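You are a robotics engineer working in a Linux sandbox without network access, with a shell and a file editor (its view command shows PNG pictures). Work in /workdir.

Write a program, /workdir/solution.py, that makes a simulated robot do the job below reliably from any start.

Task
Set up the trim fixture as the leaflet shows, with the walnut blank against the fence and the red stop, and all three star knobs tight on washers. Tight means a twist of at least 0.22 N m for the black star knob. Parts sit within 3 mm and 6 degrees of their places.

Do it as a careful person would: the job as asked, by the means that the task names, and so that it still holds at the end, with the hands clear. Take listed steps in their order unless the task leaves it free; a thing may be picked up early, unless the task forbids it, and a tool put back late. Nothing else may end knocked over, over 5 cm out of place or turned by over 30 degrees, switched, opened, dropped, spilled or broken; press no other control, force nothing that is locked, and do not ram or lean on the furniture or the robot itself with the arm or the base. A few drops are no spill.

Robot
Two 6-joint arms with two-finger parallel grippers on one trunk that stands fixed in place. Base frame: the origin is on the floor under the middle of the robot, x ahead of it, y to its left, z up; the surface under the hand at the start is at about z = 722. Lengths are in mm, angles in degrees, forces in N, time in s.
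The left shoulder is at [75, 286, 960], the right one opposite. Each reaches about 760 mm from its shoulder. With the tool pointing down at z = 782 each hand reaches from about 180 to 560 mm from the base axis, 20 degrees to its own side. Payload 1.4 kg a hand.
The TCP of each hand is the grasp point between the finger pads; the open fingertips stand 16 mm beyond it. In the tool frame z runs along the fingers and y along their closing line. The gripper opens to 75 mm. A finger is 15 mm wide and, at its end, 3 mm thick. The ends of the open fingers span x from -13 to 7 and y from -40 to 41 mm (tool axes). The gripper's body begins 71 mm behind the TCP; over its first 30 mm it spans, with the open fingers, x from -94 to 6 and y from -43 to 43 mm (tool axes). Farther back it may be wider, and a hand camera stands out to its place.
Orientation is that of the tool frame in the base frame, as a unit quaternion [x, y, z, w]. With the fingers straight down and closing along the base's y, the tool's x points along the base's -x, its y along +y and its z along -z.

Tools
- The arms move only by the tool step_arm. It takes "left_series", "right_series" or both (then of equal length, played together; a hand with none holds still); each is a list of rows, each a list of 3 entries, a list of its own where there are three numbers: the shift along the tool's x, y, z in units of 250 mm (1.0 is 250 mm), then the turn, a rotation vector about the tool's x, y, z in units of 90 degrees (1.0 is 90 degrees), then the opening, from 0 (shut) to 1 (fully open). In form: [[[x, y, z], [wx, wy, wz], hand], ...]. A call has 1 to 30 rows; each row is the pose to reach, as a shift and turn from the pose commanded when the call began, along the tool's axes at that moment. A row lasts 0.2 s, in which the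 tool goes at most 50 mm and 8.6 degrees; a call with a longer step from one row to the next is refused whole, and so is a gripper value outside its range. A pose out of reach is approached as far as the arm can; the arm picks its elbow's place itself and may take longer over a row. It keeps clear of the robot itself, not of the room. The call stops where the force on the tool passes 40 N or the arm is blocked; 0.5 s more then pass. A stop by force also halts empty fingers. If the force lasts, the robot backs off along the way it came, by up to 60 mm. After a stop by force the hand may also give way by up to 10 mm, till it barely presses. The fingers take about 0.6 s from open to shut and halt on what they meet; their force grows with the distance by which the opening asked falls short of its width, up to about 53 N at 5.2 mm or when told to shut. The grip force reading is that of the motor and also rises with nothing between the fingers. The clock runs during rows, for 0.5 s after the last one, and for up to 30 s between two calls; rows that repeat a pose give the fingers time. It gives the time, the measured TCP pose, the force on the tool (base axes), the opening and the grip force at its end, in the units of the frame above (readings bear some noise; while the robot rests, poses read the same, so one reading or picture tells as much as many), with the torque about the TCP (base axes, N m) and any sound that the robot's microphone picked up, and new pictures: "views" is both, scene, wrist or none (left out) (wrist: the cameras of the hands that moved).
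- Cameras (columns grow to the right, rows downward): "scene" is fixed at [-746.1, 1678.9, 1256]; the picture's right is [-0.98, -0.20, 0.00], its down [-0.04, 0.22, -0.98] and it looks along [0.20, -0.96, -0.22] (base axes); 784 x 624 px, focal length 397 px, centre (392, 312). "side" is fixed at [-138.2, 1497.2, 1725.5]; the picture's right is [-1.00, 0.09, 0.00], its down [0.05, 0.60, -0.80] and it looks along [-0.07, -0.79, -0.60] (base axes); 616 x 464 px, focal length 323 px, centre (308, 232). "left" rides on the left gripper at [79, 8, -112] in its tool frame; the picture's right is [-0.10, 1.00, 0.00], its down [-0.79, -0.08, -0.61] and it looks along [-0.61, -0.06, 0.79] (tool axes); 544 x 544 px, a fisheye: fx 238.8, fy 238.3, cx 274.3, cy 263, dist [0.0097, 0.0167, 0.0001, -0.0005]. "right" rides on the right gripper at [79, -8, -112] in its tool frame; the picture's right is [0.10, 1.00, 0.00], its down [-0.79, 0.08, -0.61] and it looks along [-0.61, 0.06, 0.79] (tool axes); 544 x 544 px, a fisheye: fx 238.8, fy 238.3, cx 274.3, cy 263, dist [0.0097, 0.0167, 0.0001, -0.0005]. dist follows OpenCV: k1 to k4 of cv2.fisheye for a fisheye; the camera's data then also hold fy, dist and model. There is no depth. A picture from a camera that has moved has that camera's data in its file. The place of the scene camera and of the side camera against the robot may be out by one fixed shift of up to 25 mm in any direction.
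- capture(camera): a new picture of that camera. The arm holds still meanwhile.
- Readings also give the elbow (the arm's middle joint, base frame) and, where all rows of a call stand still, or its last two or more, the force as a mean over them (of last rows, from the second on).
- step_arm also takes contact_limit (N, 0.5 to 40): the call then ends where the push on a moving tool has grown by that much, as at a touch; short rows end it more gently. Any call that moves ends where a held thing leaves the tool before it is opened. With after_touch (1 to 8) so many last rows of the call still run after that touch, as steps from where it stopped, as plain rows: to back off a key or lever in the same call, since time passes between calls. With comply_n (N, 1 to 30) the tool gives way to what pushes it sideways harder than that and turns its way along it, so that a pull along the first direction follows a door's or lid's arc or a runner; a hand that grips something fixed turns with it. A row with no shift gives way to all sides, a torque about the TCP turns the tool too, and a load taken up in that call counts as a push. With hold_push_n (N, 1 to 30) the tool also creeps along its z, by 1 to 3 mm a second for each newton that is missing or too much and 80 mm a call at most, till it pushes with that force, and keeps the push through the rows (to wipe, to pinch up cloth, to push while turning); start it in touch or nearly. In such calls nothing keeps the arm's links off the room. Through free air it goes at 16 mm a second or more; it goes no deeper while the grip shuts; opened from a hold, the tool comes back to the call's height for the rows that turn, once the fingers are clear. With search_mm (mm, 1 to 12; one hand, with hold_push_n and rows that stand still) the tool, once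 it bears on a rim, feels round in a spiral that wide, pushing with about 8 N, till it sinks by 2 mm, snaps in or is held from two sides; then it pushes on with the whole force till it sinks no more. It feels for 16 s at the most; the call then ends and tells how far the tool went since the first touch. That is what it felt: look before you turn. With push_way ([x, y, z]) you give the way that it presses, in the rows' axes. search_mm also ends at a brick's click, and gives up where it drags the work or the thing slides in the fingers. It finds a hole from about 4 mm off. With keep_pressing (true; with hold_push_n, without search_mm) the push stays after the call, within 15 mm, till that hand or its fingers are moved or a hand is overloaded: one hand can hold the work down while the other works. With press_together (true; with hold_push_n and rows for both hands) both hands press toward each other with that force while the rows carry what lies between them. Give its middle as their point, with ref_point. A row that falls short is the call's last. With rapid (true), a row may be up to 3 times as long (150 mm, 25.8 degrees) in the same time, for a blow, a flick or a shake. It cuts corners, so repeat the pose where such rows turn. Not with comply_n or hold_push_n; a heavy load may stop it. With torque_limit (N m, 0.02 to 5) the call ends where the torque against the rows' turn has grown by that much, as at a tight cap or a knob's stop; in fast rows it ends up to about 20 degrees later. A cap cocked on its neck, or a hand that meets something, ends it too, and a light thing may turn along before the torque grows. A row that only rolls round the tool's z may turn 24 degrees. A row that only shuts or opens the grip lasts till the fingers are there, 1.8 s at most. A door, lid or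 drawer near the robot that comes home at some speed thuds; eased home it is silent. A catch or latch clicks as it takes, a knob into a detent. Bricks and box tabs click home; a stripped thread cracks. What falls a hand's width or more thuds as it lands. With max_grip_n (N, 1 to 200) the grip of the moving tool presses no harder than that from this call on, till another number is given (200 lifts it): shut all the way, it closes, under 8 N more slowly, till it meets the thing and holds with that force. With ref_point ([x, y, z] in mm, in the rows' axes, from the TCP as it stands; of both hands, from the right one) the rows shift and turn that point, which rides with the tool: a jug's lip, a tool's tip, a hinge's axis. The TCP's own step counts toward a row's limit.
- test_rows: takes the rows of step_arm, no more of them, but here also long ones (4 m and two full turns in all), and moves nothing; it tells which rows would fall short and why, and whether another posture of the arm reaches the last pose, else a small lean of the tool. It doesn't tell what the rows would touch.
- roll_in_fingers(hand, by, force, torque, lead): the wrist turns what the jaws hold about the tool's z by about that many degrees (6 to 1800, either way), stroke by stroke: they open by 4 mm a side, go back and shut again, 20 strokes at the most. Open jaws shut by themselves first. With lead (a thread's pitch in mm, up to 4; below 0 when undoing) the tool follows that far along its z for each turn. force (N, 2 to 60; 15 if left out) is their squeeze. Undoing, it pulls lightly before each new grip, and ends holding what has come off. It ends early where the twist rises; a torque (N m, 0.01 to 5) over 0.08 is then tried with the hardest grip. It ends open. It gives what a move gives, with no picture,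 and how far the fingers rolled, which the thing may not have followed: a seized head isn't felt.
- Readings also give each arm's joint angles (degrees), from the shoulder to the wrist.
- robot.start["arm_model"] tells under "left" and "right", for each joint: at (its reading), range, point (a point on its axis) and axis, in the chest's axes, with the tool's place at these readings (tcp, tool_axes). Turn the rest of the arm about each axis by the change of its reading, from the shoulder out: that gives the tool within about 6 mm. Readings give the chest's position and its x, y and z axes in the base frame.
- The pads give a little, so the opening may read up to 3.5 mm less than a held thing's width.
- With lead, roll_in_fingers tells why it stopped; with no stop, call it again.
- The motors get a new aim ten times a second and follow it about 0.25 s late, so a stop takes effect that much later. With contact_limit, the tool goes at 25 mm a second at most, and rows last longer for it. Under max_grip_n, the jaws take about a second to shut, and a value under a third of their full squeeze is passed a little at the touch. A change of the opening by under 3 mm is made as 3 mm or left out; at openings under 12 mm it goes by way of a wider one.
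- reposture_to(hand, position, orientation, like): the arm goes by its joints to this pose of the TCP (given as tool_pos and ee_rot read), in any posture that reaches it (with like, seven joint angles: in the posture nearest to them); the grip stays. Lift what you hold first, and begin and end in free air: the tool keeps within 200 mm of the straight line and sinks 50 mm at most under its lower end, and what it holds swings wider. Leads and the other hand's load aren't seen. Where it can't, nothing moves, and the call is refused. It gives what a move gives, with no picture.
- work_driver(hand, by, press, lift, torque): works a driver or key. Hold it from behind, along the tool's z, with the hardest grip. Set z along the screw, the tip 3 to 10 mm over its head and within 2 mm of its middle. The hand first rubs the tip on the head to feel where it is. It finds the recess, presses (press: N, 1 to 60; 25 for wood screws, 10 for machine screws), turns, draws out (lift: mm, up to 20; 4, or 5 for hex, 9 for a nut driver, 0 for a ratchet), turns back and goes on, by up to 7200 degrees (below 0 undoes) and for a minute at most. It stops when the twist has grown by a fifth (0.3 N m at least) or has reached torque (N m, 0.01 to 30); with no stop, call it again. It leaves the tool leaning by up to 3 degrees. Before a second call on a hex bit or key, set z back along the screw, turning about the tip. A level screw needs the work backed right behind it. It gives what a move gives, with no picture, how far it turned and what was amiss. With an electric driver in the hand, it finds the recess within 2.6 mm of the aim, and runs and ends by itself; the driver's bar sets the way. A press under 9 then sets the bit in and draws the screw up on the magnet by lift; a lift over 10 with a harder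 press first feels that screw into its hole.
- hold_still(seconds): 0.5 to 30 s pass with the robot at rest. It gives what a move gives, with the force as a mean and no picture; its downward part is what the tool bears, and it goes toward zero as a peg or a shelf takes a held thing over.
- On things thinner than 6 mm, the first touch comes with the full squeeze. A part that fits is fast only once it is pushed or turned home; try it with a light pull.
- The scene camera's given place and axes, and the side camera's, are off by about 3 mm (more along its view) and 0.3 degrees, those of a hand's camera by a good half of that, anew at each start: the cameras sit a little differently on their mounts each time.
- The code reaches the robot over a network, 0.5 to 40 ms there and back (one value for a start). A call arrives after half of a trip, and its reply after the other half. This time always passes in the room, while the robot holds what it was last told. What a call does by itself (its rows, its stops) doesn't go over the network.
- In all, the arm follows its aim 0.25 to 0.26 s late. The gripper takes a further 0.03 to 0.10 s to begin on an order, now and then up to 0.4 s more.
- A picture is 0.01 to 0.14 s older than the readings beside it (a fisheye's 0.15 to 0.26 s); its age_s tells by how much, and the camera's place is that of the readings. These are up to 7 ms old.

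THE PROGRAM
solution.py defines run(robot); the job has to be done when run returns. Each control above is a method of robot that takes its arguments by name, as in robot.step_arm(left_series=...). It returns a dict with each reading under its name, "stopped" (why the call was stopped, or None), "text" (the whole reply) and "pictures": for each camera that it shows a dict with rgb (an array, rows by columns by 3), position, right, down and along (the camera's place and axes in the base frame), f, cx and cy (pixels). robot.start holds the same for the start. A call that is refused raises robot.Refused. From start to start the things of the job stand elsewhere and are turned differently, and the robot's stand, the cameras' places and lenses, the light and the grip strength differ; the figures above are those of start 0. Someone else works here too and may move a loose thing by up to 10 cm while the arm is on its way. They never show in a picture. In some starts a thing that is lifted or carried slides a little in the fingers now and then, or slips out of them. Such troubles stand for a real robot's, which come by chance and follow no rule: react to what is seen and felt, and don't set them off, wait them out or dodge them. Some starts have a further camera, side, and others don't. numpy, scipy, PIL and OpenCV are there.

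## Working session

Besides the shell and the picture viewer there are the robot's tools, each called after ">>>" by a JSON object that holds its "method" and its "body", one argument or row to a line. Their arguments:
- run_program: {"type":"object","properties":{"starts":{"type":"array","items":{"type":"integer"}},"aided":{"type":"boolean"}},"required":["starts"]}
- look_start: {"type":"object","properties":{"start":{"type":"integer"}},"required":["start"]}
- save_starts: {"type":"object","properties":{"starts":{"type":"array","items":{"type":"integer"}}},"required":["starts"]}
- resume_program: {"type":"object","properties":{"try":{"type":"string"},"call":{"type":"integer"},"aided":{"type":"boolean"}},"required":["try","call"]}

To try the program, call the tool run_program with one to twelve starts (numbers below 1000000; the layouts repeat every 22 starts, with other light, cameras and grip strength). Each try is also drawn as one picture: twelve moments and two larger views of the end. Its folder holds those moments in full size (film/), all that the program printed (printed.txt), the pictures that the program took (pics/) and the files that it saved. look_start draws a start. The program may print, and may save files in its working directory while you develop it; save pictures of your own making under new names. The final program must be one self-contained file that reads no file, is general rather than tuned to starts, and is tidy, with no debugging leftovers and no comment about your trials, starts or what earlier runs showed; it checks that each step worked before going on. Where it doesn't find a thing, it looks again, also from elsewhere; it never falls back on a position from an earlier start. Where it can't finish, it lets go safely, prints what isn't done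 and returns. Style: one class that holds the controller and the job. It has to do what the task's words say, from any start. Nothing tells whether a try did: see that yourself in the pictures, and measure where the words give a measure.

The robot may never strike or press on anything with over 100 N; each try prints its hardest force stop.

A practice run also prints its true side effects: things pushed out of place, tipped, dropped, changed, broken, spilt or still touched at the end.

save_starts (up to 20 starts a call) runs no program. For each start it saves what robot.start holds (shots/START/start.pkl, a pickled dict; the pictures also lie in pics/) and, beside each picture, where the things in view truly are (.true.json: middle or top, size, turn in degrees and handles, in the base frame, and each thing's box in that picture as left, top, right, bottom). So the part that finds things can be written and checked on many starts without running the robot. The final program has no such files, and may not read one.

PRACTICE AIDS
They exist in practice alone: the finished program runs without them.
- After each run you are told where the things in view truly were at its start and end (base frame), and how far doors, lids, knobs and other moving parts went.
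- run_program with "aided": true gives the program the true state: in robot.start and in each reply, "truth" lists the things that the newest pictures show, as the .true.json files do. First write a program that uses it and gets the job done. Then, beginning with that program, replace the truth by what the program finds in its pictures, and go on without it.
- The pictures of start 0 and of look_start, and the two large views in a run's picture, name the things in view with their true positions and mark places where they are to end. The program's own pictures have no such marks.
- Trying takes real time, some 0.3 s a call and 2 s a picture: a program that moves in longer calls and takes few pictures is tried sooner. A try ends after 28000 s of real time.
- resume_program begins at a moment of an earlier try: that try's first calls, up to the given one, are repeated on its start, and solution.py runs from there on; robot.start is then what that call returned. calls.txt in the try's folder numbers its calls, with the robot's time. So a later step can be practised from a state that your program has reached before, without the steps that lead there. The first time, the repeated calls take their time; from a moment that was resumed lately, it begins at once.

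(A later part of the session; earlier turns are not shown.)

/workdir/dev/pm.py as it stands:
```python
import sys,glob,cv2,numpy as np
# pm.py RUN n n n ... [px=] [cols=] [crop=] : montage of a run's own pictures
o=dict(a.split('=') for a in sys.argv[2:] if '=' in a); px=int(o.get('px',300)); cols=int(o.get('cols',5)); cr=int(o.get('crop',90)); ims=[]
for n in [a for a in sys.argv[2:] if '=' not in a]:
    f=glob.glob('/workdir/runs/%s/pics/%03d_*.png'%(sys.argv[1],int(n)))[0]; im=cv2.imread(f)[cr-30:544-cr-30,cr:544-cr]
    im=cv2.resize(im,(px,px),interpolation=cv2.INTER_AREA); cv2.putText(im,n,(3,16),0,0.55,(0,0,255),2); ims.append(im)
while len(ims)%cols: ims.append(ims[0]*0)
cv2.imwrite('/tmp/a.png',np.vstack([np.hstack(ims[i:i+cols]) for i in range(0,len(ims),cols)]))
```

>>> {"method": "run_program", "body": {
  "starts": [3018,3034,3030,3014,3015,3024,3031,3032,3033,3035,3019,3021]
}}

```text
start 3018: the program ran to its end; ended at 1999 s after 964 calls; force stops 0; side effects: none; picture: runs/043_start3018/film.png
truly, at the start (base frame, mm): brass dowel pin middle [460.0, -183.0, 759.0], turned -90.0 degrees; brass dowel pin middle [460.0, -227.0, 759.0], turned -90.0 degrees; beech fence bar middle [545.0, 345.0, 749.0], turned 0.0 degrees; red stop block middle [665.0, 79.0, 742.0], turned -173.0 degrees; walnut edging blank middle [545.0, 405.0, 744.0], turned 0.0 degrees; yellow featherboard middle [620.0, 503.0, 742.0], turned -76.0 degrees; thick steel washer middle [460.0, -122.0, 743.0], turned -90.0 degrees; thick steel washer middle [515.0, -122.0, 743.0], turned -90.0 degrees; thick steel washer middle [570.0, -122.0, 743.0], turned -90.0 degrees; black star knob middle [424.0, -76.0, 746.0], turned 94.0 degrees; black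 star knob middle [595.0, -246.0, 746.0], turned -171.0 degrees; black star knob middle [645.0, -183.0, 746.0], turned -172.0 degrees; studded fixture plate middle [510.0, 140.0, 759.0], turned -90.0 degrees; fixture parts board middle [545.0, 140.0, 735.0], turned -90.0 degrees
truly, at the end (base frame, mm): brass dowel pin middle [557.0, 40.0, 764.0], turned -77.0 degrees; beech fence bar middle [557.0, 140.0, 766.0], turned -90.0 degrees; red stop block middle [506.0, 28.0, 759.0], turned -90.0 degrees; walnut edging blank middle [536.0, 161.0, 761.0], turned -90.0 degrees; yellow featherboard middle [500.0, 175.0, 759.0], turned -90.0 degrees; thick steel washer middle [493.0, 29.0, 768.0], turned -76.0 degrees; black star knob middle [486.0, 220.0, 782.0], turned 94.0 degrees; black star knob middle [493.0, 28.0, 782.0], turned -147.0 degrees; black star knob middle [485.0, 130.0, 782.0], turned -146.0 degrees; studded fixture plate middle [509.0, 140.0, 759.0], turned -90.0 degrees; fixture parts board middle [545.0, 140.0, 735.0], turned -90.0 degrees
The trim fixture is set up.

start 3034: the program ran to its end; ended at 2103 s after 1030 calls; force stops 0; side effects: none; picture: runs/043_start3034/film.png
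truly, at the start (base frame, mm): brass dowel pin middle [460.0, -183.0, 759.0], turned -90.0 degrees; brass dowel pin middle [460.0, -227.0, 759.0], turned -90.0 degrees; beech fence bar middle [545.0, 345.0, 749.0], turned 0.0 degrees; red stop block middle [637.0, -48.0, 742.0], turned 52.0 degrees; walnut edging blank middle [502.0, 387.0, 744.0], turned 176.0 degrees; yellow featherboard middle [547.0, 548.0, 741.0], turned -59.0 degrees; thick steel washer middle [460.0, -122.0, 743.0], turned -90.0 degrees; thick steel washer middle [515.0, -122.0, 743.0], turned -90.0 degrees; thick steel washer middle [570.0, -122.0, 743.0], turned -90.0 degrees; black star knob middle [394.0, -99.0, 746.0], turned 33.0 degrees; black star knob middle [536.0, -282.0, 739.0], turned 141.0 degrees; black star knob middle [578.0, -195.0, 746.0], turned 68.0 degrees; studded fixture plate middle [510.0, 140.0, 759.0], turned -90.0 degrees; fixture parts board middle [545.0, 140.0, 735.0], turned -90.0 degrees
truly, at the end (base frame, mm): brass dowel pin middle [557.0, 240.0, 764.0], turned -57.0 degrees; brass dowel pin middle [557.0, 40.0, 764.0], turned -78.0 degrees; beech fence bar middle [557.0, 141.0, 766.0], turned 90.0 degrees; red stop block middle [506.0, 29.0, 759.0], turned -90.0 degrees; walnut edging blank middle [536.0, 160.0, 761.0], turned 90.0 degrees; yellow featherboard middle [499.0, 176.0, 759.0], turned -90.0 degrees; thick steel washer middle [486.0, 221.0, 768.0], turned -78.0 degrees; thick steel washer middle [485.0, 130.0, 768.0], turned -91.0 degrees; thick steel washer middle [493.0, 28.0, 768.0], turned -77.0 degrees; black star knob middle [486.0, 220.0, 782.0], turned 46.0 degrees; black star knob middle [493.0, 28.0, 782.0], turned 89.0 degrees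; black star knob middle [486.0, 130.0, 782.0], turned 150.0 degrees; studded fixture plate middle [510.0, 140.0, 759.0], turned -90.0 degrees; fixture parts board middle [545.0, 140.0, 735.0], turned -90.0 degrees
Trying again, since the fence is no longer where it was.
The trim fixture is set up.

start 3030: the program ran to its end; ended at 1931 s after 948 calls; force stops 0; side effects: none; picture: runs/043_start3030/film.png
truly, at the start (base frame, mm): brass dowel pin middle [460.0, -183.0, 759.0], turned -90.0 degrees; brass dowel pin middle [460.0, -227.0, 759.0], turned -90.0 degrees; beech fence bar middle [545.0, 345.0, 749.0], turned 0.0 degrees; red stop block middle [649.0, 162.0, 742.0], turned -143.0 degrees; walnut edging blank middle [545.0, 405.0, 744.0], turned 0.0 degrees; yellow featherboard middle [575.0, 512.0, 742.0], turned -35.0 degrees; thick steel washer middle [460.0, -122.0, 743.0], turned -90.0 degrees; thick steel washer middle [515.0, -122.0, 743.0], turned -90.0 degrees; thick steel washer middle [570.0, -122.0, 743.0], turned -90.0 degrees; black star knob middle [470.0, -65.0, 746.0], turned 0.0 degrees; black star knob middle [549.0, -244.0, 746.0], turned -63.0 degrees; black star knob middle [620.0, -170.0, 746.0], turned 36.0 degrees; studded fixture plate middle [510.0, 140.0, 759.0], turned -90.0 degrees; fixture parts board middle [545.0, 140.0, 735.0], turned -90.0 degrees
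truly, at the end (base frame, mm): brass dowel pin middle [557.0, 240.0, 764.0], turned -45.0 degrees; brass dowel pin middle [557.0, 40.0, 764.0], turned -58.0 degrees; beech fence bar middle [557.0, 140.0, 766.0], turned -90.0 degrees; red stop block middle [506.0, 27.0, 759.0], turned -91.0 degrees; walnut edging blank middle [536.0, 159.0, 761.0], turned -90.0 degrees; yellow featherboard middle [500.0, 174.0, 759.0], turned -91.0 degrees; thick steel washer middle [486.0, 220.0, 768.0], turned -76.0 degrees; thick steel washer middle [485.0, 130.0, 768.0], turned -75.0 degrees; thick steel washer middle [493.0, 28.0, 768.0], turned -78.0 degrees; black star knob middle [486.0, 220.0, 782.0], turned 49.0 degrees; black star knob middle [493.0, 28.0, 782.0], turned -32.0 degrees; black star knob middle [485.0, 130.0, 782.0], turned 31.0 degrees; studded fixture plate middle [509.0, 140.0, 759.0], turned -90.0 degrees
The trim fixture is set up.

start 3014: the program ran to its end; ended at 2576 s after 1301 calls; force stops 0; side effects: none; picture: runs/043_start3014/film.png
truly, at the start (base frame, mm): brass dowel pin middle [460.0, -183.0, 759.0], turned -90.0 degrees; brass dowel pin middle [460.0, -227.0, 759.0], turned -90.0 degrees; beech fence bar middle [545.0, 345.0, 749.0], turned 0.0 degrees; red stop block middle [631.0, -106.0, 742.0], turned -156.0 degrees; walnut edging blank middle [600.0, 418.0, 744.0], turned -178.0 degrees; yellow featherboard middle [592.0, 501.0, 742.0], turned -158.0 degrees; thick steel washer middle [460.0, -122.0, 743.0], turned -90.0 degrees; thick steel washer middle [515.0, -122.0, 743.0], turned -90.0 degrees; thick steel washer middle [570.0, -122.0, 743.0], turned -90.0 degrees; black star knob middle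 [443.0, -48.0, 746.0], turned -74.0 degrees; black star knob middle [530.0, -195.0, 746.0], turned 0.0 degrees; black star knob middle [558.0, -314.0, 734.0], turned -119.0 degrees; studded fixture plate middle [510.0, 140.0, 759.0], turned -90.0 degrees; fixture parts board middle [545.0, 140.0, 735.0], turned -90.0 degrees
truly, at the end (base frame, mm): brass dowel pin middle [558.0, 240.0, 764.0], turned -43.0 degrees; brass dowel pin middle [557.0, 40.0, 764.0], turned -72.0 degrees; beech fence bar middle [557.0, 140.0, 766.0], turned -90.0 degrees; red stop block middle [506.0, 28.0, 759.0], turned -91.0 degrees; walnut edging blank middle [536.0, 159.0, 761.0], turned 90.0 degrees; yellow featherboard middle [500.0, 175.0, 759.0], turned -90.0 degrees; thick steel washer middle [485.0, 220.0, 768.0], turned -75.0 degrees; thick steel washer middle [485.0, 130.0, 768.0], turned -75.0 degrees; thick steel washer middle [494.0, 28.0, 768.0], turned -58.0 degrees; black star knob middle [486.0, 220.0, 782.0], turned -75.0 degrees; black star knob middle [486.0, 130.0, 782.0], turned 91.0 degrees; black star knob middle [494.0, 28.0, 782.0], turned -93.0 degrees; studded fixture plate middle [510.0, 140.0, 759.0], turned -90.0 degrees
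Trying again, since the jaws do not get round the stop.
Trying again, since the left arm was stopped: stopped in row 9 (left hand): the held thing left the tool; the commanded pose is now the measured one.
Trying again, since the featherboard is no longer where it was.
Trying again, since the knob is no longer where it was.
Trying again, since the jaws do not get round the knob.
Trying again, since the jaws do not get round the knob.
Trying again, since the right arm was stopped: stopped in row 25 (right hand): the held thing left the tool; the commanded pose is now the measured one.
The trim fixture is set up.

start 3015: the program ran to its end; ended at 2212 s after 1089 calls; force stops 0; side effects: none; picture: runs/043_start3015/film.png
truly, at the start (base frame, mm): brass dowel pin middle [460.0, -183.0, 759.0], turned -90.0 degrees; brass dowel pin middle [460.0, -227.0, 759.0], turned -90.0 degrees; beech fence bar middle [545.0, 345.0, 749.0], turned 0.0 degrees; red stop block middle [654.0, 36.0, 742.0], turned -144.0 degrees; walnut edging blank middle [545.0, 405.0, 744.0], turned 0.0 degrees; yellow featherboard middle [584.0, 504.0, 742.0], turned -165.0 degrees; thick steel washer middle [460.0, -122.0, 743.0], turned -90.0 degrees; thick steel washer middle [515.0, -122.0, 743.0], turned -90.0 degrees; thick steel washer middle [570.0, -122.0, 743.0], turned -90.0 degrees; black star knob middle [412.0, -77.0, 746.0], turned -177.0 degrees; black star knob middle [579.0, -179.0, 746.0], turned 58.0 degrees; black star knob middle [644.0, -277.0, 737.0], turned 152.0 degrees; studded fixture plate middle [510.0, 140.0, 759.0], turned -90.0 degrees; fixture parts board middle [545.0, 140.0, 735.0], turned -90.0 degrees
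truly, at the end (base frame, mm): brass dowel pin middle [558.0, 240.0, 764.0], turned -59.0 degrees; brass dowel pin middle [557.0, 40.0, 764.0], turned -58.0 degrees; beech fence bar middle [557.0, 141.0, 766.0], turned -90.0 degrees; red stop block middle [506.0, 29.0, 759.0], turned -90.0 degrees; walnut edging blank middle [536.0, 161.0, 761.0], turned -90.0 degrees; yellow featherboard middle [500.0, 175.0, 759.0], turned -90.0 degrees; thick steel washer middle [486.0, 221.0, 768.0], turned -76.0 degrees; thick steel washer middle [486.0, 131.0, 768.0], turned -103.0 degrees; thick steel washer middle [494.0, 28.0, 768.0], turned -78.0 degrees; black star knob middle [486.0, 220.0, 782.0], turned -135.0 degrees; black star knob middle [486.0, 130.0, 782.0], turned 150.0 degrees; black star knob middle [493.0, 28.0, 782.0], turned -104.0 degrees; studded fixture plate middle [510.0, 140.0, 759.0], turned -90.0 degrees; fixture parts board middle [545.0, 140.0, 735.0], turned -90.0 degrees
The trim fixture is set up.

start 3024: the program ran to its end; ended at 2100 s after 1019 calls; force stops 0; side effects: none; picture: runs/043_start3024/film.png
truly, at the start (base frame, mm): brass dowel pin middle [460.0, -183.0, 759.0], turned -90.0 degrees; brass dowel pin middle [460.0, -227.0, 759.0], turned -90.0 degrees; beech fence bar middle [545.0, 345.0, 749.0], turned 0.0 degrees; red stop block middle [657.0, 37.0, 742.0], turned -83.0 degrees; walnut edging blank middle [545.0, 405.0, 744.0], turned 0.0 degrees; yellow featherboard middle [507.0, 512.0, 742.0], turned -47.0 degrees; thick steel washer middle [460.0, -122.0, 743.0], turned -90.0 degrees; thick steel washer middle [515.0, -122.0, 743.0], turned -90.0 degrees; thick steel washer middle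 [570.0, -122.0, 743.0], turned -90.0 degrees; black star knob middle [386.0, -91.0, 746.0], turned 43.0 degrees; black star knob middle [530.0, -195.0, 746.0], turned 0.0 degrees; black star knob middle [587.0, -259.0, 746.0], turned -46.0 degrees; studded fixture plate middle [510.0, 140.0, 759.0], turned -90.0 degrees; fixture parts board middle [545.0, 140.0, 735.0], turned -90.0 degrees
truly, at the end (base frame, mm): brass dowel pin middle [557.0, 40.0, 764.0], turned -76.0 degrees; beech fence bar middle [557.0, 141.0, 766.0], turned -90.0 degrees; red stop block middle [506.0, 28.0, 759.0], turned -91.0 degrees; walnut edging blank middle [536.0, 160.0, 761.0], turned -90.0 degrees; yellow featherboard middle [500.0, 176.0, 759.0], turned -90.0 degrees; thick steel washer middle [493.0, 28.0, 768.0], turned -63.0 degrees; black star knob middle [486.0, 220.0, 782.0], turned 111.0 degrees; black star knob middle [486.0, 130.0, 782.0], turned 84.0 degrees; black star knob middle [493.0, 28.0, 782.0], turned -26.0 degrees; studded fixture plate middle [510.0, 140.0, 759.0], turned -90.0 degrees
The trim fixture is set up.

start 3031: the program ran to its end; ended at 2197 s after 1072 calls; force stops 0; side effects: none; picture: runs/043_start3031/film.png
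truly, at the start (base frame, mm): brass dowel pin middle [460.0, -83.0, 759.0], turned -90.0 degrees; brass dowel pin middle [460.0, -127.0, 759.0], turned -90.0 degrees; beech fence bar middle [545.0, 445.0, 749.0], turned 0.0 degrees; red stop block middle [688.0, -31.0, 742.0], turned 118.0 degrees; walnut edging blank middle [545.0, 505.0, 744.0], turned 0.0 degrees; yellow featherboard middle [473.0, 613.0, 742.0], turned -139.0 degrees; thick steel washer middle [460.0, -22.0, 743.0], turned -90.0 degrees; thick steel washer middle [515.0, -22.0, 743.0], turned -90.0 degrees; thick steel washer middle [570.0, -22.0, 743.0], turned -90.0 degrees; black star knob middle [362.0, -3.0, 734.0], turned 30.0 degrees; black star knob middle [507.0, -147.0, 746.0], turned 66.0 degrees; black star knob middle [620.0, -117.0, 746.0], turned -59.0 degrees; studded fixture plate middle [510.0, 240.0, 759.0], turned -90.0 degrees; fixture parts board middle [545.0, 240.0, 735.0], turned -90.0 degrees
truly, at the end (base frame, mm): brass dowel pin middle [558.0, 340.0, 764.0], turned -45.0 degrees; brass dowel pin middle [558.0, 140.0, 764.0], turned -58.0 degrees; beech fence bar middle [558.0, 241.0, 766.0], turned -90.0 degrees; red stop block middle [507.0, 127.0, 759.0], turned -91.0 degrees; walnut edging blank middle [536.0, 259.0, 761.0], turned 90.0 degrees; yellow featherboard middle [501.0, 274.0, 759.0], turned -90.0 degrees; thick steel washer middle [486.0, 319.0, 768.0], turned 60.0 degrees; thick steel washer middle [486.0, 230.0, 768.0], turned -75.0 degrees; thick steel washer middle [494.0, 128.0, 768.0], turned -91.0 degrees; black star knob middle [486.0, 320.0, 782.0], turned 60.0 degrees; black star knob middle [494.0, 128.0, 782.0], turned 150.0 degrees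; black star knob middle [486.0, 230.0, 782.0], turned -10.0 degrees; studded fixture plate middle [510.0, 240.0, 759.0], turned -90.0 degrees; fixture parts board middle [545.0, 240.0, 735.0], turned -90.0 degrees
The trim fixture is set up.

start 3032: the program ran to its end; ended at 2360 s after 1171 calls; force stops 0; side effects: none; picture: runs/043_start3032/film.png
truly, at the start (base frame, mm): brass dowel pin middle [460.0, -183.0, 759.0], turned -90.0 degrees; brass dowel pin middle [460.0, -227.0, 759.0], turned -90.0 degrees; beech fence bar middle [545.0, 345.0, 749.0], turned 0.0 degrees; red stop block middle [655.0, 25.0, 742.0], turned -118.0 degrees; walnut edging blank middle [569.0, 418.0, 744.0], turned 9.0 degrees; yellow featherboard middle [512.0, 538.0, 742.0], turned 26.0 degrees; thick steel washer middle [460.0, -122.0, 743.0], turned -90.0 degrees; thick steel washer middle [515.0, -122.0, 743.0], turned -90.0 degrees; thick steel washer middle [570.0, -122.0, 743.0], turned -90.0 degrees; black star knob middle [405.0, -85.0, 746.0], turned 93.0 degrees; black star knob middle [566.0, -229.0, 746.0], turned 24.0 degrees; black star knob middle [628.0, -282.0, 739.0], turned -11.0 degrees; studded fixture plate middle [510.0, 140.0, 759.0], turned -90.0 degrees; fixture parts board middle [545.0, 140.0, 735.0], turned -90.0 degrees
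truly, at the end (base frame, mm): brass dowel pin middle [557.0, 240.0, 764.0], turned -57.0 degrees; brass dowel pin middle [556.0, 40.0, 764.0], turned -58.0 degrees; beech fence bar middle [556.0, 140.0, 766.0], turned -90.0 degrees; red stop block middle [505.0, 27.0, 759.0], turned -91.0 degrees; walnut edging blank middle [535.0, 159.0, 761.0], turned -90.0 degrees; yellow featherboard middle [499.0, 175.0, 759.0], turned -90.0 degrees; thick steel washer middle [485.0, 220.0, 768.0], turned -76.0 degrees; thick steel washer middle [485.0, 130.0, 768.0], turned -91.0 degrees; thick steel washer middle [492.0, 28.0, 768.0], turned -78.0 degrees; black star knob middle [485.0, 220.0, 782.0], turned 97.0 degrees; black star knob middle [485.0, 130.0, 782.0], turned 90.0 degrees; black star knob middle [493.0, 28.0, 782.0], turned -103.0 degrees; studded fixture plate middle [509.0, 140.0, 759.0], turned -90.0 degrees; fixture parts board middle [545.0, 140.0, 735.0], turned -90.0 degrees
The trim fixture is set up.

start 3033: the program ran to its end; ended at 3129 s after 1755 calls; force stops 0; side effects: none; picture: runs/043_start3033/film.png
truly, at the start (base frame, mm): brass dowel pin middle [460.0, -133.0, 759.0], turned -90.0 degrees; brass dowel pin middle [460.0, -177.0, 759.0], turned -90.0 degrees; beech fence bar middle [542.0, 380.0, 749.0], turned 2.0 degrees; red stop block middle [663.0, 129.0, 742.0], turned -36.0 degrees; walnut edging blank middle [545.0, 455.0, 744.0], turned 0.0 degrees; yellow featherboard middle [578.0, 599.0, 740.0], turned 172.0 degrees; thick steel washer middle [460.0, -72.0, 743.0], turned -90.0 degrees; thick steel washer middle [515.0, -72.0, 743.0], turned -90.0 degrees; thick steel washer middle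 [570.0, -72.0, 743.0], turned -90.0 degrees; black star knob middle [421.0, -7.0, 746.0], turned -12.0 degrees; black star knob middle [551.0, -170.0, 746.0], turned 61.0 degrees; black star knob middle [638.0, -104.0, 746.0], turned -25.0 degrees; studded fixture plate middle [510.0, 190.0, 759.0], turned -90.0 degrees; fixture parts board middle [545.0, 190.0, 735.0], turned -90.0 degrees
truly, at the end (base frame, mm): brass dowel pin middle [557.0, 90.0, 764.0], turned -73.0 degrees; beech fence bar middle [557.0, 191.0, 766.0], turned -90.0 degrees; red stop block middle [506.0, 78.0, 759.0], turned -90.0 degrees; walnut edging blank middle [536.0, 210.0, 761.0], turned -90.0 degrees; yellow featherboard middle [500.0, 225.0, 759.0], turned -90.0 degrees; thick steel washer middle [485.0, 270.0, 768.0], turned -61.0 degrees; thick steel washer middle [485.0, 181.0, 768.0], turned -75.0 degrees; thick steel washer middle [494.0, 79.0, 768.0], turned -75.0 degrees; black star knob middle [486.0, 271.0, 782.0], turned 0.0 degrees; black star knob middle [493.0, 79.0, 782.0], turned 106.0 degrees; black star knob middle [485.0, 181.0, 782.0], turned -25.0 degrees; studded fixture plate middle [509.0, 191.0, 759.0], turned -90.0 degrees; fixture parts board middle [545.0, 190.0, 735.0], turned -90.0 degrees
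Trying again, since the stop is no longer where it was.
Trying again, since the pin could not be lined up.
Trying again, since the pin could not be lined up.
Trying again, since the pin could not be lined up.
The trim fixture is set up.

start 3035: the program ran to its end; ended at 2015 s after 975 calls; force stops 0; side effects: none; picture: runs/043_start3035/film.png
truly, at the start (base frame, mm): brass dowel pin middle [460.0, -183.0, 759.0], turned -90.0 degrees; brass dowel pin middle [460.0, -227.0, 759.0], turned -90.0 degrees; beech fence bar middle [545.0, 345.0, 749.0], turned 0.0 degrees; red stop block middle [656.0, -26.0, 742.0], turned 37.0 degrees; walnut edging blank middle [545.0, 405.0, 744.0], turned 0.0 degrees; yellow featherboard middle [507.0, 518.0, 742.0], turned 104.0 degrees; thick steel washer middle [460.0, -122.0, 743.0], turned -90.0 degrees; thick steel washer middle [515.0, -122.0, 743.0], turned -90.0 degrees; thick steel washer middle [570.0, -122.0, 743.0], turned -90.0 degrees; black star knob middle [470.0, -65.0, 746.0], turned 0.0 degrees; black star knob middle [530.0, -195.0, 746.0], turned 0.0 degrees; black star knob middle [631.0, -171.0, 746.0], turned 23.0 degrees; studded fixture plate middle [510.0, 140.0, 759.0], turned -90.0 degrees; fixture parts board middle [545.0, 140.0, 735.0], turned -90.0 degrees
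truly, at the end (base frame, mm): brass dowel pin middle [557.0, 240.0, 764.0], turned -55.0 degrees; brass dowel pin middle [557.0, 40.0, 764.0], turned -79.0 degrees; beech fence bar middle [558.0, 141.0, 766.0], turned 90.0 degrees; red stop block middle [506.0, 27.0, 759.0], turned -92.0 degrees; walnut edging blank middle [536.0, 159.0, 761.0], turned -90.0 degrees; yellow featherboard middle [500.0, 175.0, 759.0], turned -90.0 degrees; thick steel washer middle [484.0, 220.0, 768.0], turned -75.0 degrees; thick steel washer middle [485.0, 130.0, 768.0], turned -75.0 degrees; thick steel washer middle [493.0, 28.0, 768.0], turned -61.0 degrees; black star knob middle [485.0, 220.0, 782.0], turned 45.0 degrees; black star knob middle [485.0, 130.0, 782.0], turned 92.0 degrees; black star knob middle [493.0, 28.0, 782.0], turned 28.0 degrees; studded fixture plate middle [509.0, 140.0, 759.0], turned -90.0 degrees; fixture parts board middle [545.0, 140.0, 735.0], turned -90.0 degrees
Trying again, since the fence is no longer where it was.
The trim fixture is set up.

start 3019: the program ran to its end; ended at 2380 s after 1170 calls; force stops 1, the hardest at 40 N; side effects: none; picture: runs/043_start3019/film.png
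truly, at the start (base frame, mm): brass dowel pin middle [460.0, -283.0, 759.0], turned -90.0 degrees; brass dowel pin middle [460.0, -327.0, 759.0], turned -90.0 degrees; beech fence bar middle [545.0, 245.0, 749.0], turned 0.0 degrees; red stop block middle [606.0, -156.0, 742.0], turned 84.0 degrees; walnut edging blank middle [545.0, 305.0, 744.0], turned 0.0 degrees; yellow featherboard middle [630.0, 413.0, 742.0], turned -59.0 degrees; thick steel washer middle [460.0, -222.0, 743.0], turned -90.0 degrees; thick steel washer middle [515.0, -222.0, 743.0], turned -90.0 degrees; thick steel washer middle [570.0, -222.0, 743.0], turned -90.0 degrees; black star knob middle [365.0, -151.0, 739.0], turned 80.0 degrees; black star knob middle [532.0, -315.0, 746.0], turned -86.0 degrees; black star knob middle [642.0, -278.0, 746.0], turned 6.0 degrees; studded fixture plate middle [510.0, 40.0, 759.0], turned -90.0 degrees; fixture parts board middle [545.0, 40.0, 735.0], turned -90.0 degrees
truly, at the end (base frame, mm): brass dowel pin middle [558.0, 139.0, 764.0], turned -45.0 degrees; brass dowel pin middle [557.0, -61.0, 764.0], turned -59.0 degrees; beech fence bar middle [557.0, 39.0, 766.0], turned 90.0 degrees; red stop block middle [506.0, -72.0, 759.0], turned -90.0 degrees; walnut edging blank middle [536.0, 60.0, 761.0], turned -90.0 degrees; yellow featherboard middle [500.0, 75.0, 759.0], turned -90.0 degrees; thick steel washer middle [486.0, 119.0, 768.0], turned -63.0 degrees; thick steel washer middle [486.0, 29.0, 768.0], turned -78.0 degrees; thick steel washer middle [493.0, -73.0, 768.0], turned -78.0 degrees; black star knob middle [486.0, 30.0, 782.0], turned -91.0 degrees; black star knob middle [486.0, 120.0, 782.0], turned 30.0 degrees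; black star knob middle [494.0, -72.0, 782.0], turned 28.0 degrees
Trying again, since the left arm was stopped: stopped in row 18 (left hand): the held thing left the tool; the commanded pose is now the measured one.
Trying again, since the jaws do not get round the knob.
Trying again, since the right arm was stopped: stopped in row 8 (right hand): the held thing left the tool; the commanded pose is now the measured one.
Trying again, since the left arm was stopped: stopped in row 4 (left hand): the force on the tool passed its limit at 40 N (the readings are from after the stop); the commanded pose is now the measured one.
The trim fixture is set up.

start 3021: the program ran to its end; ended at 2197 s after 1102 calls; force stops 0; side effects: none; picture: runs/043_start3021/film.png
truly, at the start (base frame, mm): brass dowel pin middle [460.0, -233.0, 759.0], turned -90.0 degrees; brass dowel pin middle [460.0, -277.0, 759.0], turned -90.0 degrees; beech fence bar middle [535.0, 302.0, 749.0], turned 177.0 degrees; red stop block middle [663.0, -144.0, 742.0], turned 56.0 degrees; walnut edging blank middle [545.0, 355.0, 744.0], turned 0.0 degrees; yellow featherboard middle [511.0, 474.0, 742.0], turned -36.0 degrees; thick steel washer middle [460.0, -172.0, 743.0], turned -90.0 degrees; thick steel washer middle [515.0, -172.0, 743.0], turned -90.0 degrees; thick steel washer middle [570.0, -172.0, 743.0], turned -90.0 degrees; black star knob middle [387.0, -112.0, 746.0], turned -99.0 degrees; black star knob middle [530.0, -245.0, 746.0], turned 0.0 degrees; black star knob middle [599.0, -272.0, 746.0], turned 127.0 degrees; studded fixture plate middle [510.0, 90.0, 759.0], turned -90.0 degrees; fixture parts board middle [545.0, 90.0, 735.0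], turned -90.0 degrees
truly, at the end (base frame, mm): brass dowel pin middle [557.0, 190.0, 764.0], turned -57.0 degrees; beech fence bar middle [557.0, 91.0, 766.0], turned -90.0 degrees; red stop block middle [506.0, -22.0, 759.0], turned -90.0 degrees; walnut edging blank middle [536.0, 110.0, 761.0], turned -90.0 degrees; yellow featherboard middle [499.0, 126.0, 759.0], turned -90.0 degrees; thick steel washer middle [486.0, 171.0, 768.0], turned -105.0 degrees; thick steel washer middle [485.0, 80.0, 768.0], turned -64.0 degrees; thick steel washer middle [493.0, -22.0, 768.0], turned -79.0 degrees; black star knob middle [486.0, 170.0, 782.0], turned -88.0 degrees; black star knob middle [485.0, 80.0, 782.0], turned 45.0 degrees; black star knob middle [493.0, -22.0, 782.0], turned 149.0 degrees
Trying again, since the pin is no longer where it was.
Trying again, since the pin is no longer where it was.
Trying again, since the pin is no longer where it was.
The trim fixture is set up.
```

```bash
cd /workdir && python3 - <<'E'
import glob,cv2,numpy as np,re
ims=[]
for st in (3018,3024,3033,3021):
    P=sorted(glob.glob(f'runs/043_start{st}/pics/*.png'),key=lambda f:int(f.split('/')[-1].split('_')[0]))
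    L=[f for f in P if 'left' in f]; R=[f for f in P if 'right' in f]
    row=[]
    for f in (L[-1],R[-1],P[-2], L[-12]):
        im=cv2.resize(cv2.imread(f)[20:400,82:462],(400,400)); cv2.putText(im,'%d %s'%(st,f.split('/')[-1][:-4]),(3,16),0,.55,(0,0,255),2); row.append(im)
    ims.append(np.hstack(row))
cv2.imwrite('/tmp/a.png',np.vstack(ims))
E
ls runs/043_start3018/film
```

```text
00_0s.png
01_78s.png
02_138s.png
03_201s.png
04_309s.png
05_479s.png
06_734s.png
07_954s.png
08_1177s.png
09_1382s.png
10_1701s.png
11_1999s.png
```

View /tmp/a.png

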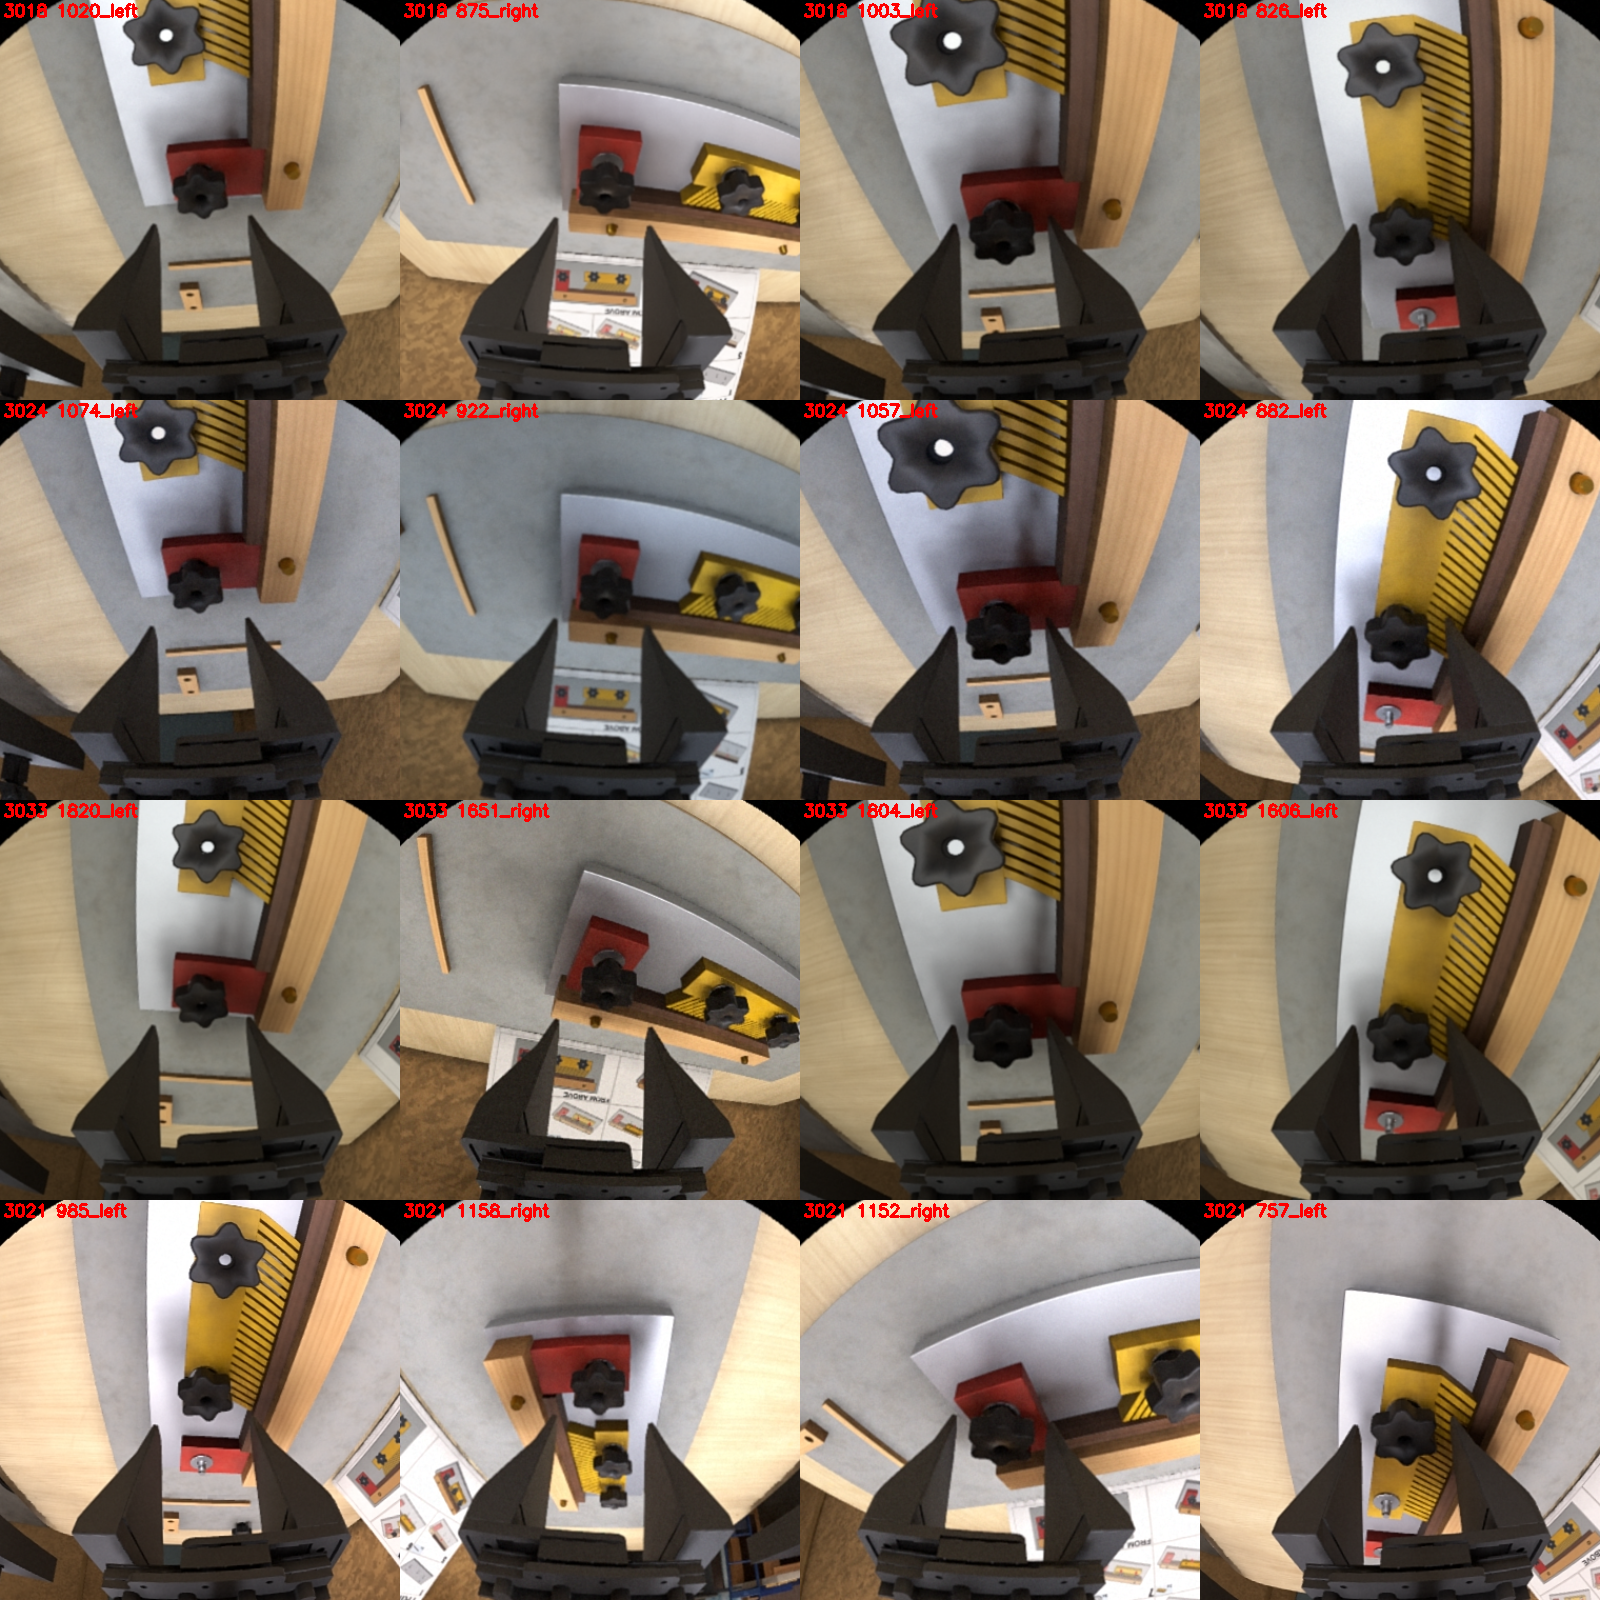

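```bash
cd /workdir && python3 - <<'E'
import re
for st in (3019,3014,3033,3021,3034,3035):
    L=[l.split() for l in open(f'runs/043_start{st}/calls.txt')]
    H=[int(l[0]) for l in L if l[3]=='reposture_to']
    G=[]
    for h in H:
        if G and h-G[-1][-1]<=2: G[-1].append(h)
        else: G.append([h])
    print(st,[(g[0],len(g)) for g in G])
E
for s in 3019 3033 3021; do echo $s; ls runs/043_start$s/pics | grep png | sed 's/_left.png/l/; s/_right.png/r/' | sort -n | tr '\n' ' ' | cut -c1-2100; echo; done
```

```text
3019 [(1, 2), (29, 2), (37, 2), (93, 2), (129, 2), (184, 2), (247, 2), (317, 2), (356, 2), (399, 2), (438, 2), (469, 2), (486, 1), (490, 2), (513, 2), (529, 2), (534, 1), (601, 2), (632, 1), (635, 2), (761, 2), (843, 2), (995, 2), (1029, 2), (1162, 4)]
3014 [(1, 2), (29, 2), (52, 1), (55, 1), (91, 1), (94, 1), (133, 2), (177, 2), (195, 1), (198, 2), (247, 2), (281, 2), (333, 2), (343, 2), (378, 2), (412, 2), (443, 2), (479, 2), (511, 2), (685, 2), (763, 2), (938, 2), (949, 1), (952, 1), (984, 1), (987, 1), (1008, 1), (1011, 1), (1025, 2), (1031, 1), (1121, 2), (1293, 2), (1298, 2)]
3033 [(1, 2), (29, 2), (41, 2), (84, 2), (116, 2), (817, 2), (868, 2), (904, 2), (937, 2), (992, 2), (1053, 2), (1085, 2), (1116, 2), (1145, 2), (1178, 2), (1340, 2), (1393, 2), (1544, 2), (1581, 2), (1747, 2), (1752, 2)]
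3021 [(1, 2), (29, 2), (68, 1), (71, 1), (133, 2), (144, 2), (154, 2), (164, 2), (197, 2), (271, 2), (301, 2), (362, 2), (399, 2), (451, 2), (483, 2), (513, 2), (555, 2), (729, 2), (768, 2), (924, 2), (972, 2), (1094, 4)]
3034 [(1, 2), (29, 2), (54, 2), (83, 2), (121, 2), (132, 2), (180, 2), (215, 2), (287, 2), (329, 2), (366, 2), (398, 2), (431, 2), (468, 2), (613, 2), (664, 2), (803, 2), (866, 2), (1022, 2), (1027, 2)]
3035 [(1, 2), (29, 2), (68, 1), (71, 1), (108, 2), (143, 2), (154, 2), (213, 2), (250, 2), (303, 2), (330, 2), (362, 2), (406, 2), (437, 2), (471, 2), (608, 2), (666, 2), (786, 2), (823, 2), (967, 2), (972, 2)]
3019
000_scene.png 000_side.png 000l 000r 005l 006r 011l 013l 016l 018l 021l 025r 027r 030r 032r 035r 043r 045r 053r 055r 058r 063r 067r 069r 073r 075r 079r 084r 086r 090l 096l 100l 102l 106l 110l 114l 122r 124r 126r 131r 134r 137r 142r 148r 151r 154r 162l 165l 167l 173l 176l 180l 184l 186l 189l 193l 196l 199l 204l 207l 213l 216l 224r 226r 228r 232r 235r 239r 244r 246r 248r 254r 258r 260r 265r 270r 275r 281r 284r 291l 294l 296l 305l 309l 316l 320l 322l 325l 333l 337l 342l 346l 356l 358l 365l 367l 369l 378l 380l 382l 386l 389l 391l 393l 397l 400l 407r 409r 411r 418r 421r 423r 428r 433r 438r 441r 445r 451r 453r 455r 461r 464r 466r 472r 476r 478r 482r 485r 491r 493r 495r 499r 502r 504r 509r 511r 514r 517r 523r 525r 529l 533l 545l 547l 550l 570r 572r 574r 579r 589r 591r 593r 596r 599r 604r 609r 611r 614l 621l 624l 626l 630l 635l 638l 640l 644l 648l 650l 654l 660l 683l 695l 724l 744l 751l 757l 763l 779l 796l 812l 819l 825l 827l 831r 836r 839r 842r 846r 848r 851l 860l 863l 865l 871l 874l 876l 878l 881l 883l 885l 888l 890l 892l 897l 899l 903l 909l 932l 960l 979l 990l 997l 1012l 1028l 1046l 1059l 1066r 1068r 1070r 1074r 1077r 1079r 1082r 1087r 1089r 1094r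 1100r 1123r 1144r 1167r 1183r 1190r 1206r 1222r 1229r 

3033
000_scene.png 000_side.png 000l 000r 005l 006r 011l 013l 016l 018l 021l 025r 027r 030r 032r 035r 044l 047l 050l 058l 061l 064l 080l 082l 085l 092l 095l 100l 112r 114r 118l 123l 126l 128l 134l 137l 141l 149r 151r 155l 159l 162l 165l 170l 175l 178l 180l 185l 190l 196l 201l 206l 212l 217l 224l 226l 231l 236l 242l 247l 252l 257l 263l 269l 271l 277l 282l 287l 292l 298l 303l 308l 315l 317l 322l 327l 332l 338l 343l 348l 353l 360l 362l 367l 369l 371l 376l 382l 387l 392l 397l 402l 408l 414l 416l 421l 427l 432l 437l 442l 447l 452l 460l 462l 467l 472l 477l 483l 488l 493l 498l 505l 507l 513l 518l 523l 528l 533l 538l 544l 550l 552l 557l 562l 567l 573l 578l 583l 588l 594l 596l 601l 607l 612l 617l 622l 627l 629l 631l 636l 642l 647l 652l 657l 662l 667l 673l 676l 681l 686l 691l 696l 701l 706l 711l 718l 720l 725l 730l 735l 738l 740l 742l 747l 752l 758l 763l 768l 773l 778l 785l 787l 792l 798l 803l 808l 813l 818l 823l 829l 831l 836l 841l 847l 852l 856l 861l 866l 869l 878r 880r 884l 888l 891l 893l 897l 902l 906l 910l 915l 917l 920l 923l 930l 932l 934l 938l 941l 943l 948l 953l 957l 960l 967l 969l 971l 978l 981l 983l 987l 991l 994l 1000l 1002l 1004l 1014l 1017l 1021l 1025l 1027l 1029l 1039l 1042l 1049l 1051l 1057l 1059l 1061l 1069l 1071l 1073l 1081l 1084l 1086l 1095l 1098l 1100l 1105l 1107l 1110l 1113l 1120r 1122r 1125l 1133l 1136l 1138l 1140l 1143l 1146l 1153r 1155r 1158l 1161l 1164l 1166l 1171l 1174l 1177l 1185r 1187r 1189r 1193r 1196r 1198r 1201r 1204r 1207r 1213r 1215r 1218l 1222l 1225l 1228l 1232l 1234l 1237l 1241l 1247l 1270l 1295l 1319l 1325l 1331l 1348l 1365l 1383l 1399l 1406l 1413r 1415r 1417r 1426r 1430r 1433r 1438l 1440l 1442l 1446l 1449l 1451l 1454l 1456l 1460l 1466l 1490l 1511l 1534l 1546l 1553l 1571l 1588l 1606l 1614l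 1621r 1623r 1625r 1630r 1633r 1635r 1640r 1645r 1647r 1651r 1658l 1681l 1701l 1722l 1739l 1755l 1770l 1787l 1804l 1820l 

3021
000_scene.png 000_side.png 000l 000r 005l 006r 010l 013l 015l 018l 020l 024r 027r 029r 032r 034r 042r 044r 047r 057r 060r 063r 072r 076r 081r 091r 094r 096r 101r 104r 107r 110r 112r 117r 119r 123l 135l 138l 140l 146l 151l 155l 158l 166r 168r 170r 177r 179r 181r 188r 190r 192r 198r 201r 203r 211r 214r 216r 221r 225r 228r 235l 238l 240l 244l 248l 251l 255l 257l 260l 276l 279l 281l 286l 292l 297l 301l 304l 308l 315r 317r 319r 325r 328r 330r 332r 336r 339r 347l 349l 351l 355l 359l 362l 366l 368l 370l 382l 386l 391l 394l 402l 404l 410l 412l 414l 419l 422l 424l 429l 434l 436l 439l 442l 450r 452r 454r 457r 460r 463r 468r 470r 473l 476l 479l 481l 486l 491l 494l 497l 504r 506r 508r 512r 516r 518r 523r 525r 527r 530r 536r 538r 540r 544r 548r 550r 555r 558r 561r 567r 569r 573l 577l 580l 582l 587l 591l 593l 595l 598l 600l 605l 611l 639l 664l 687l 694l 699l 722l 737l 757l 774l 785l 792r 794r 796r 802r 805r 807r 812r 815r 818r 820r 825r 832l 857l 882l 905l 916l 935l 952l 968l 985l 992r 994r 996r 1000r 1003r 1005r 1010r 1015r 1020r 1023r 1025r 1027r 1029r 1033r 1040r 1059r 1077r 1096r 1105r 1111r 1118r 1133r 1152r 1158r 
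```

```bash
cd /workdir && python3 dev/pm.py 043_start3033 149 155 159 162 165 170 178 185 224 269 315 360 369 414 460 505 550 594 629 676 718 738 785 829 856 861 866 869 878 880 884 888 891 893 897 902 px=220 cols=9 crop=120 && cp /tmp/a.png /tmp/a1.png; python3 dev/pm.py 043_start3019 523 529 533 545 547 550 570 574 579 589 591 640 644 648 650 654 660 683 695 724 px=250 cols=8 crop=70 && cp /tmp/a.png /tmp/a2.png;  python3 dev/pm.py 043_start3021 166 168 170 177 179 181 188 190 192 198 201 203 211 214 px=250 cols=7 crop=50
```

```text
(no output)
```

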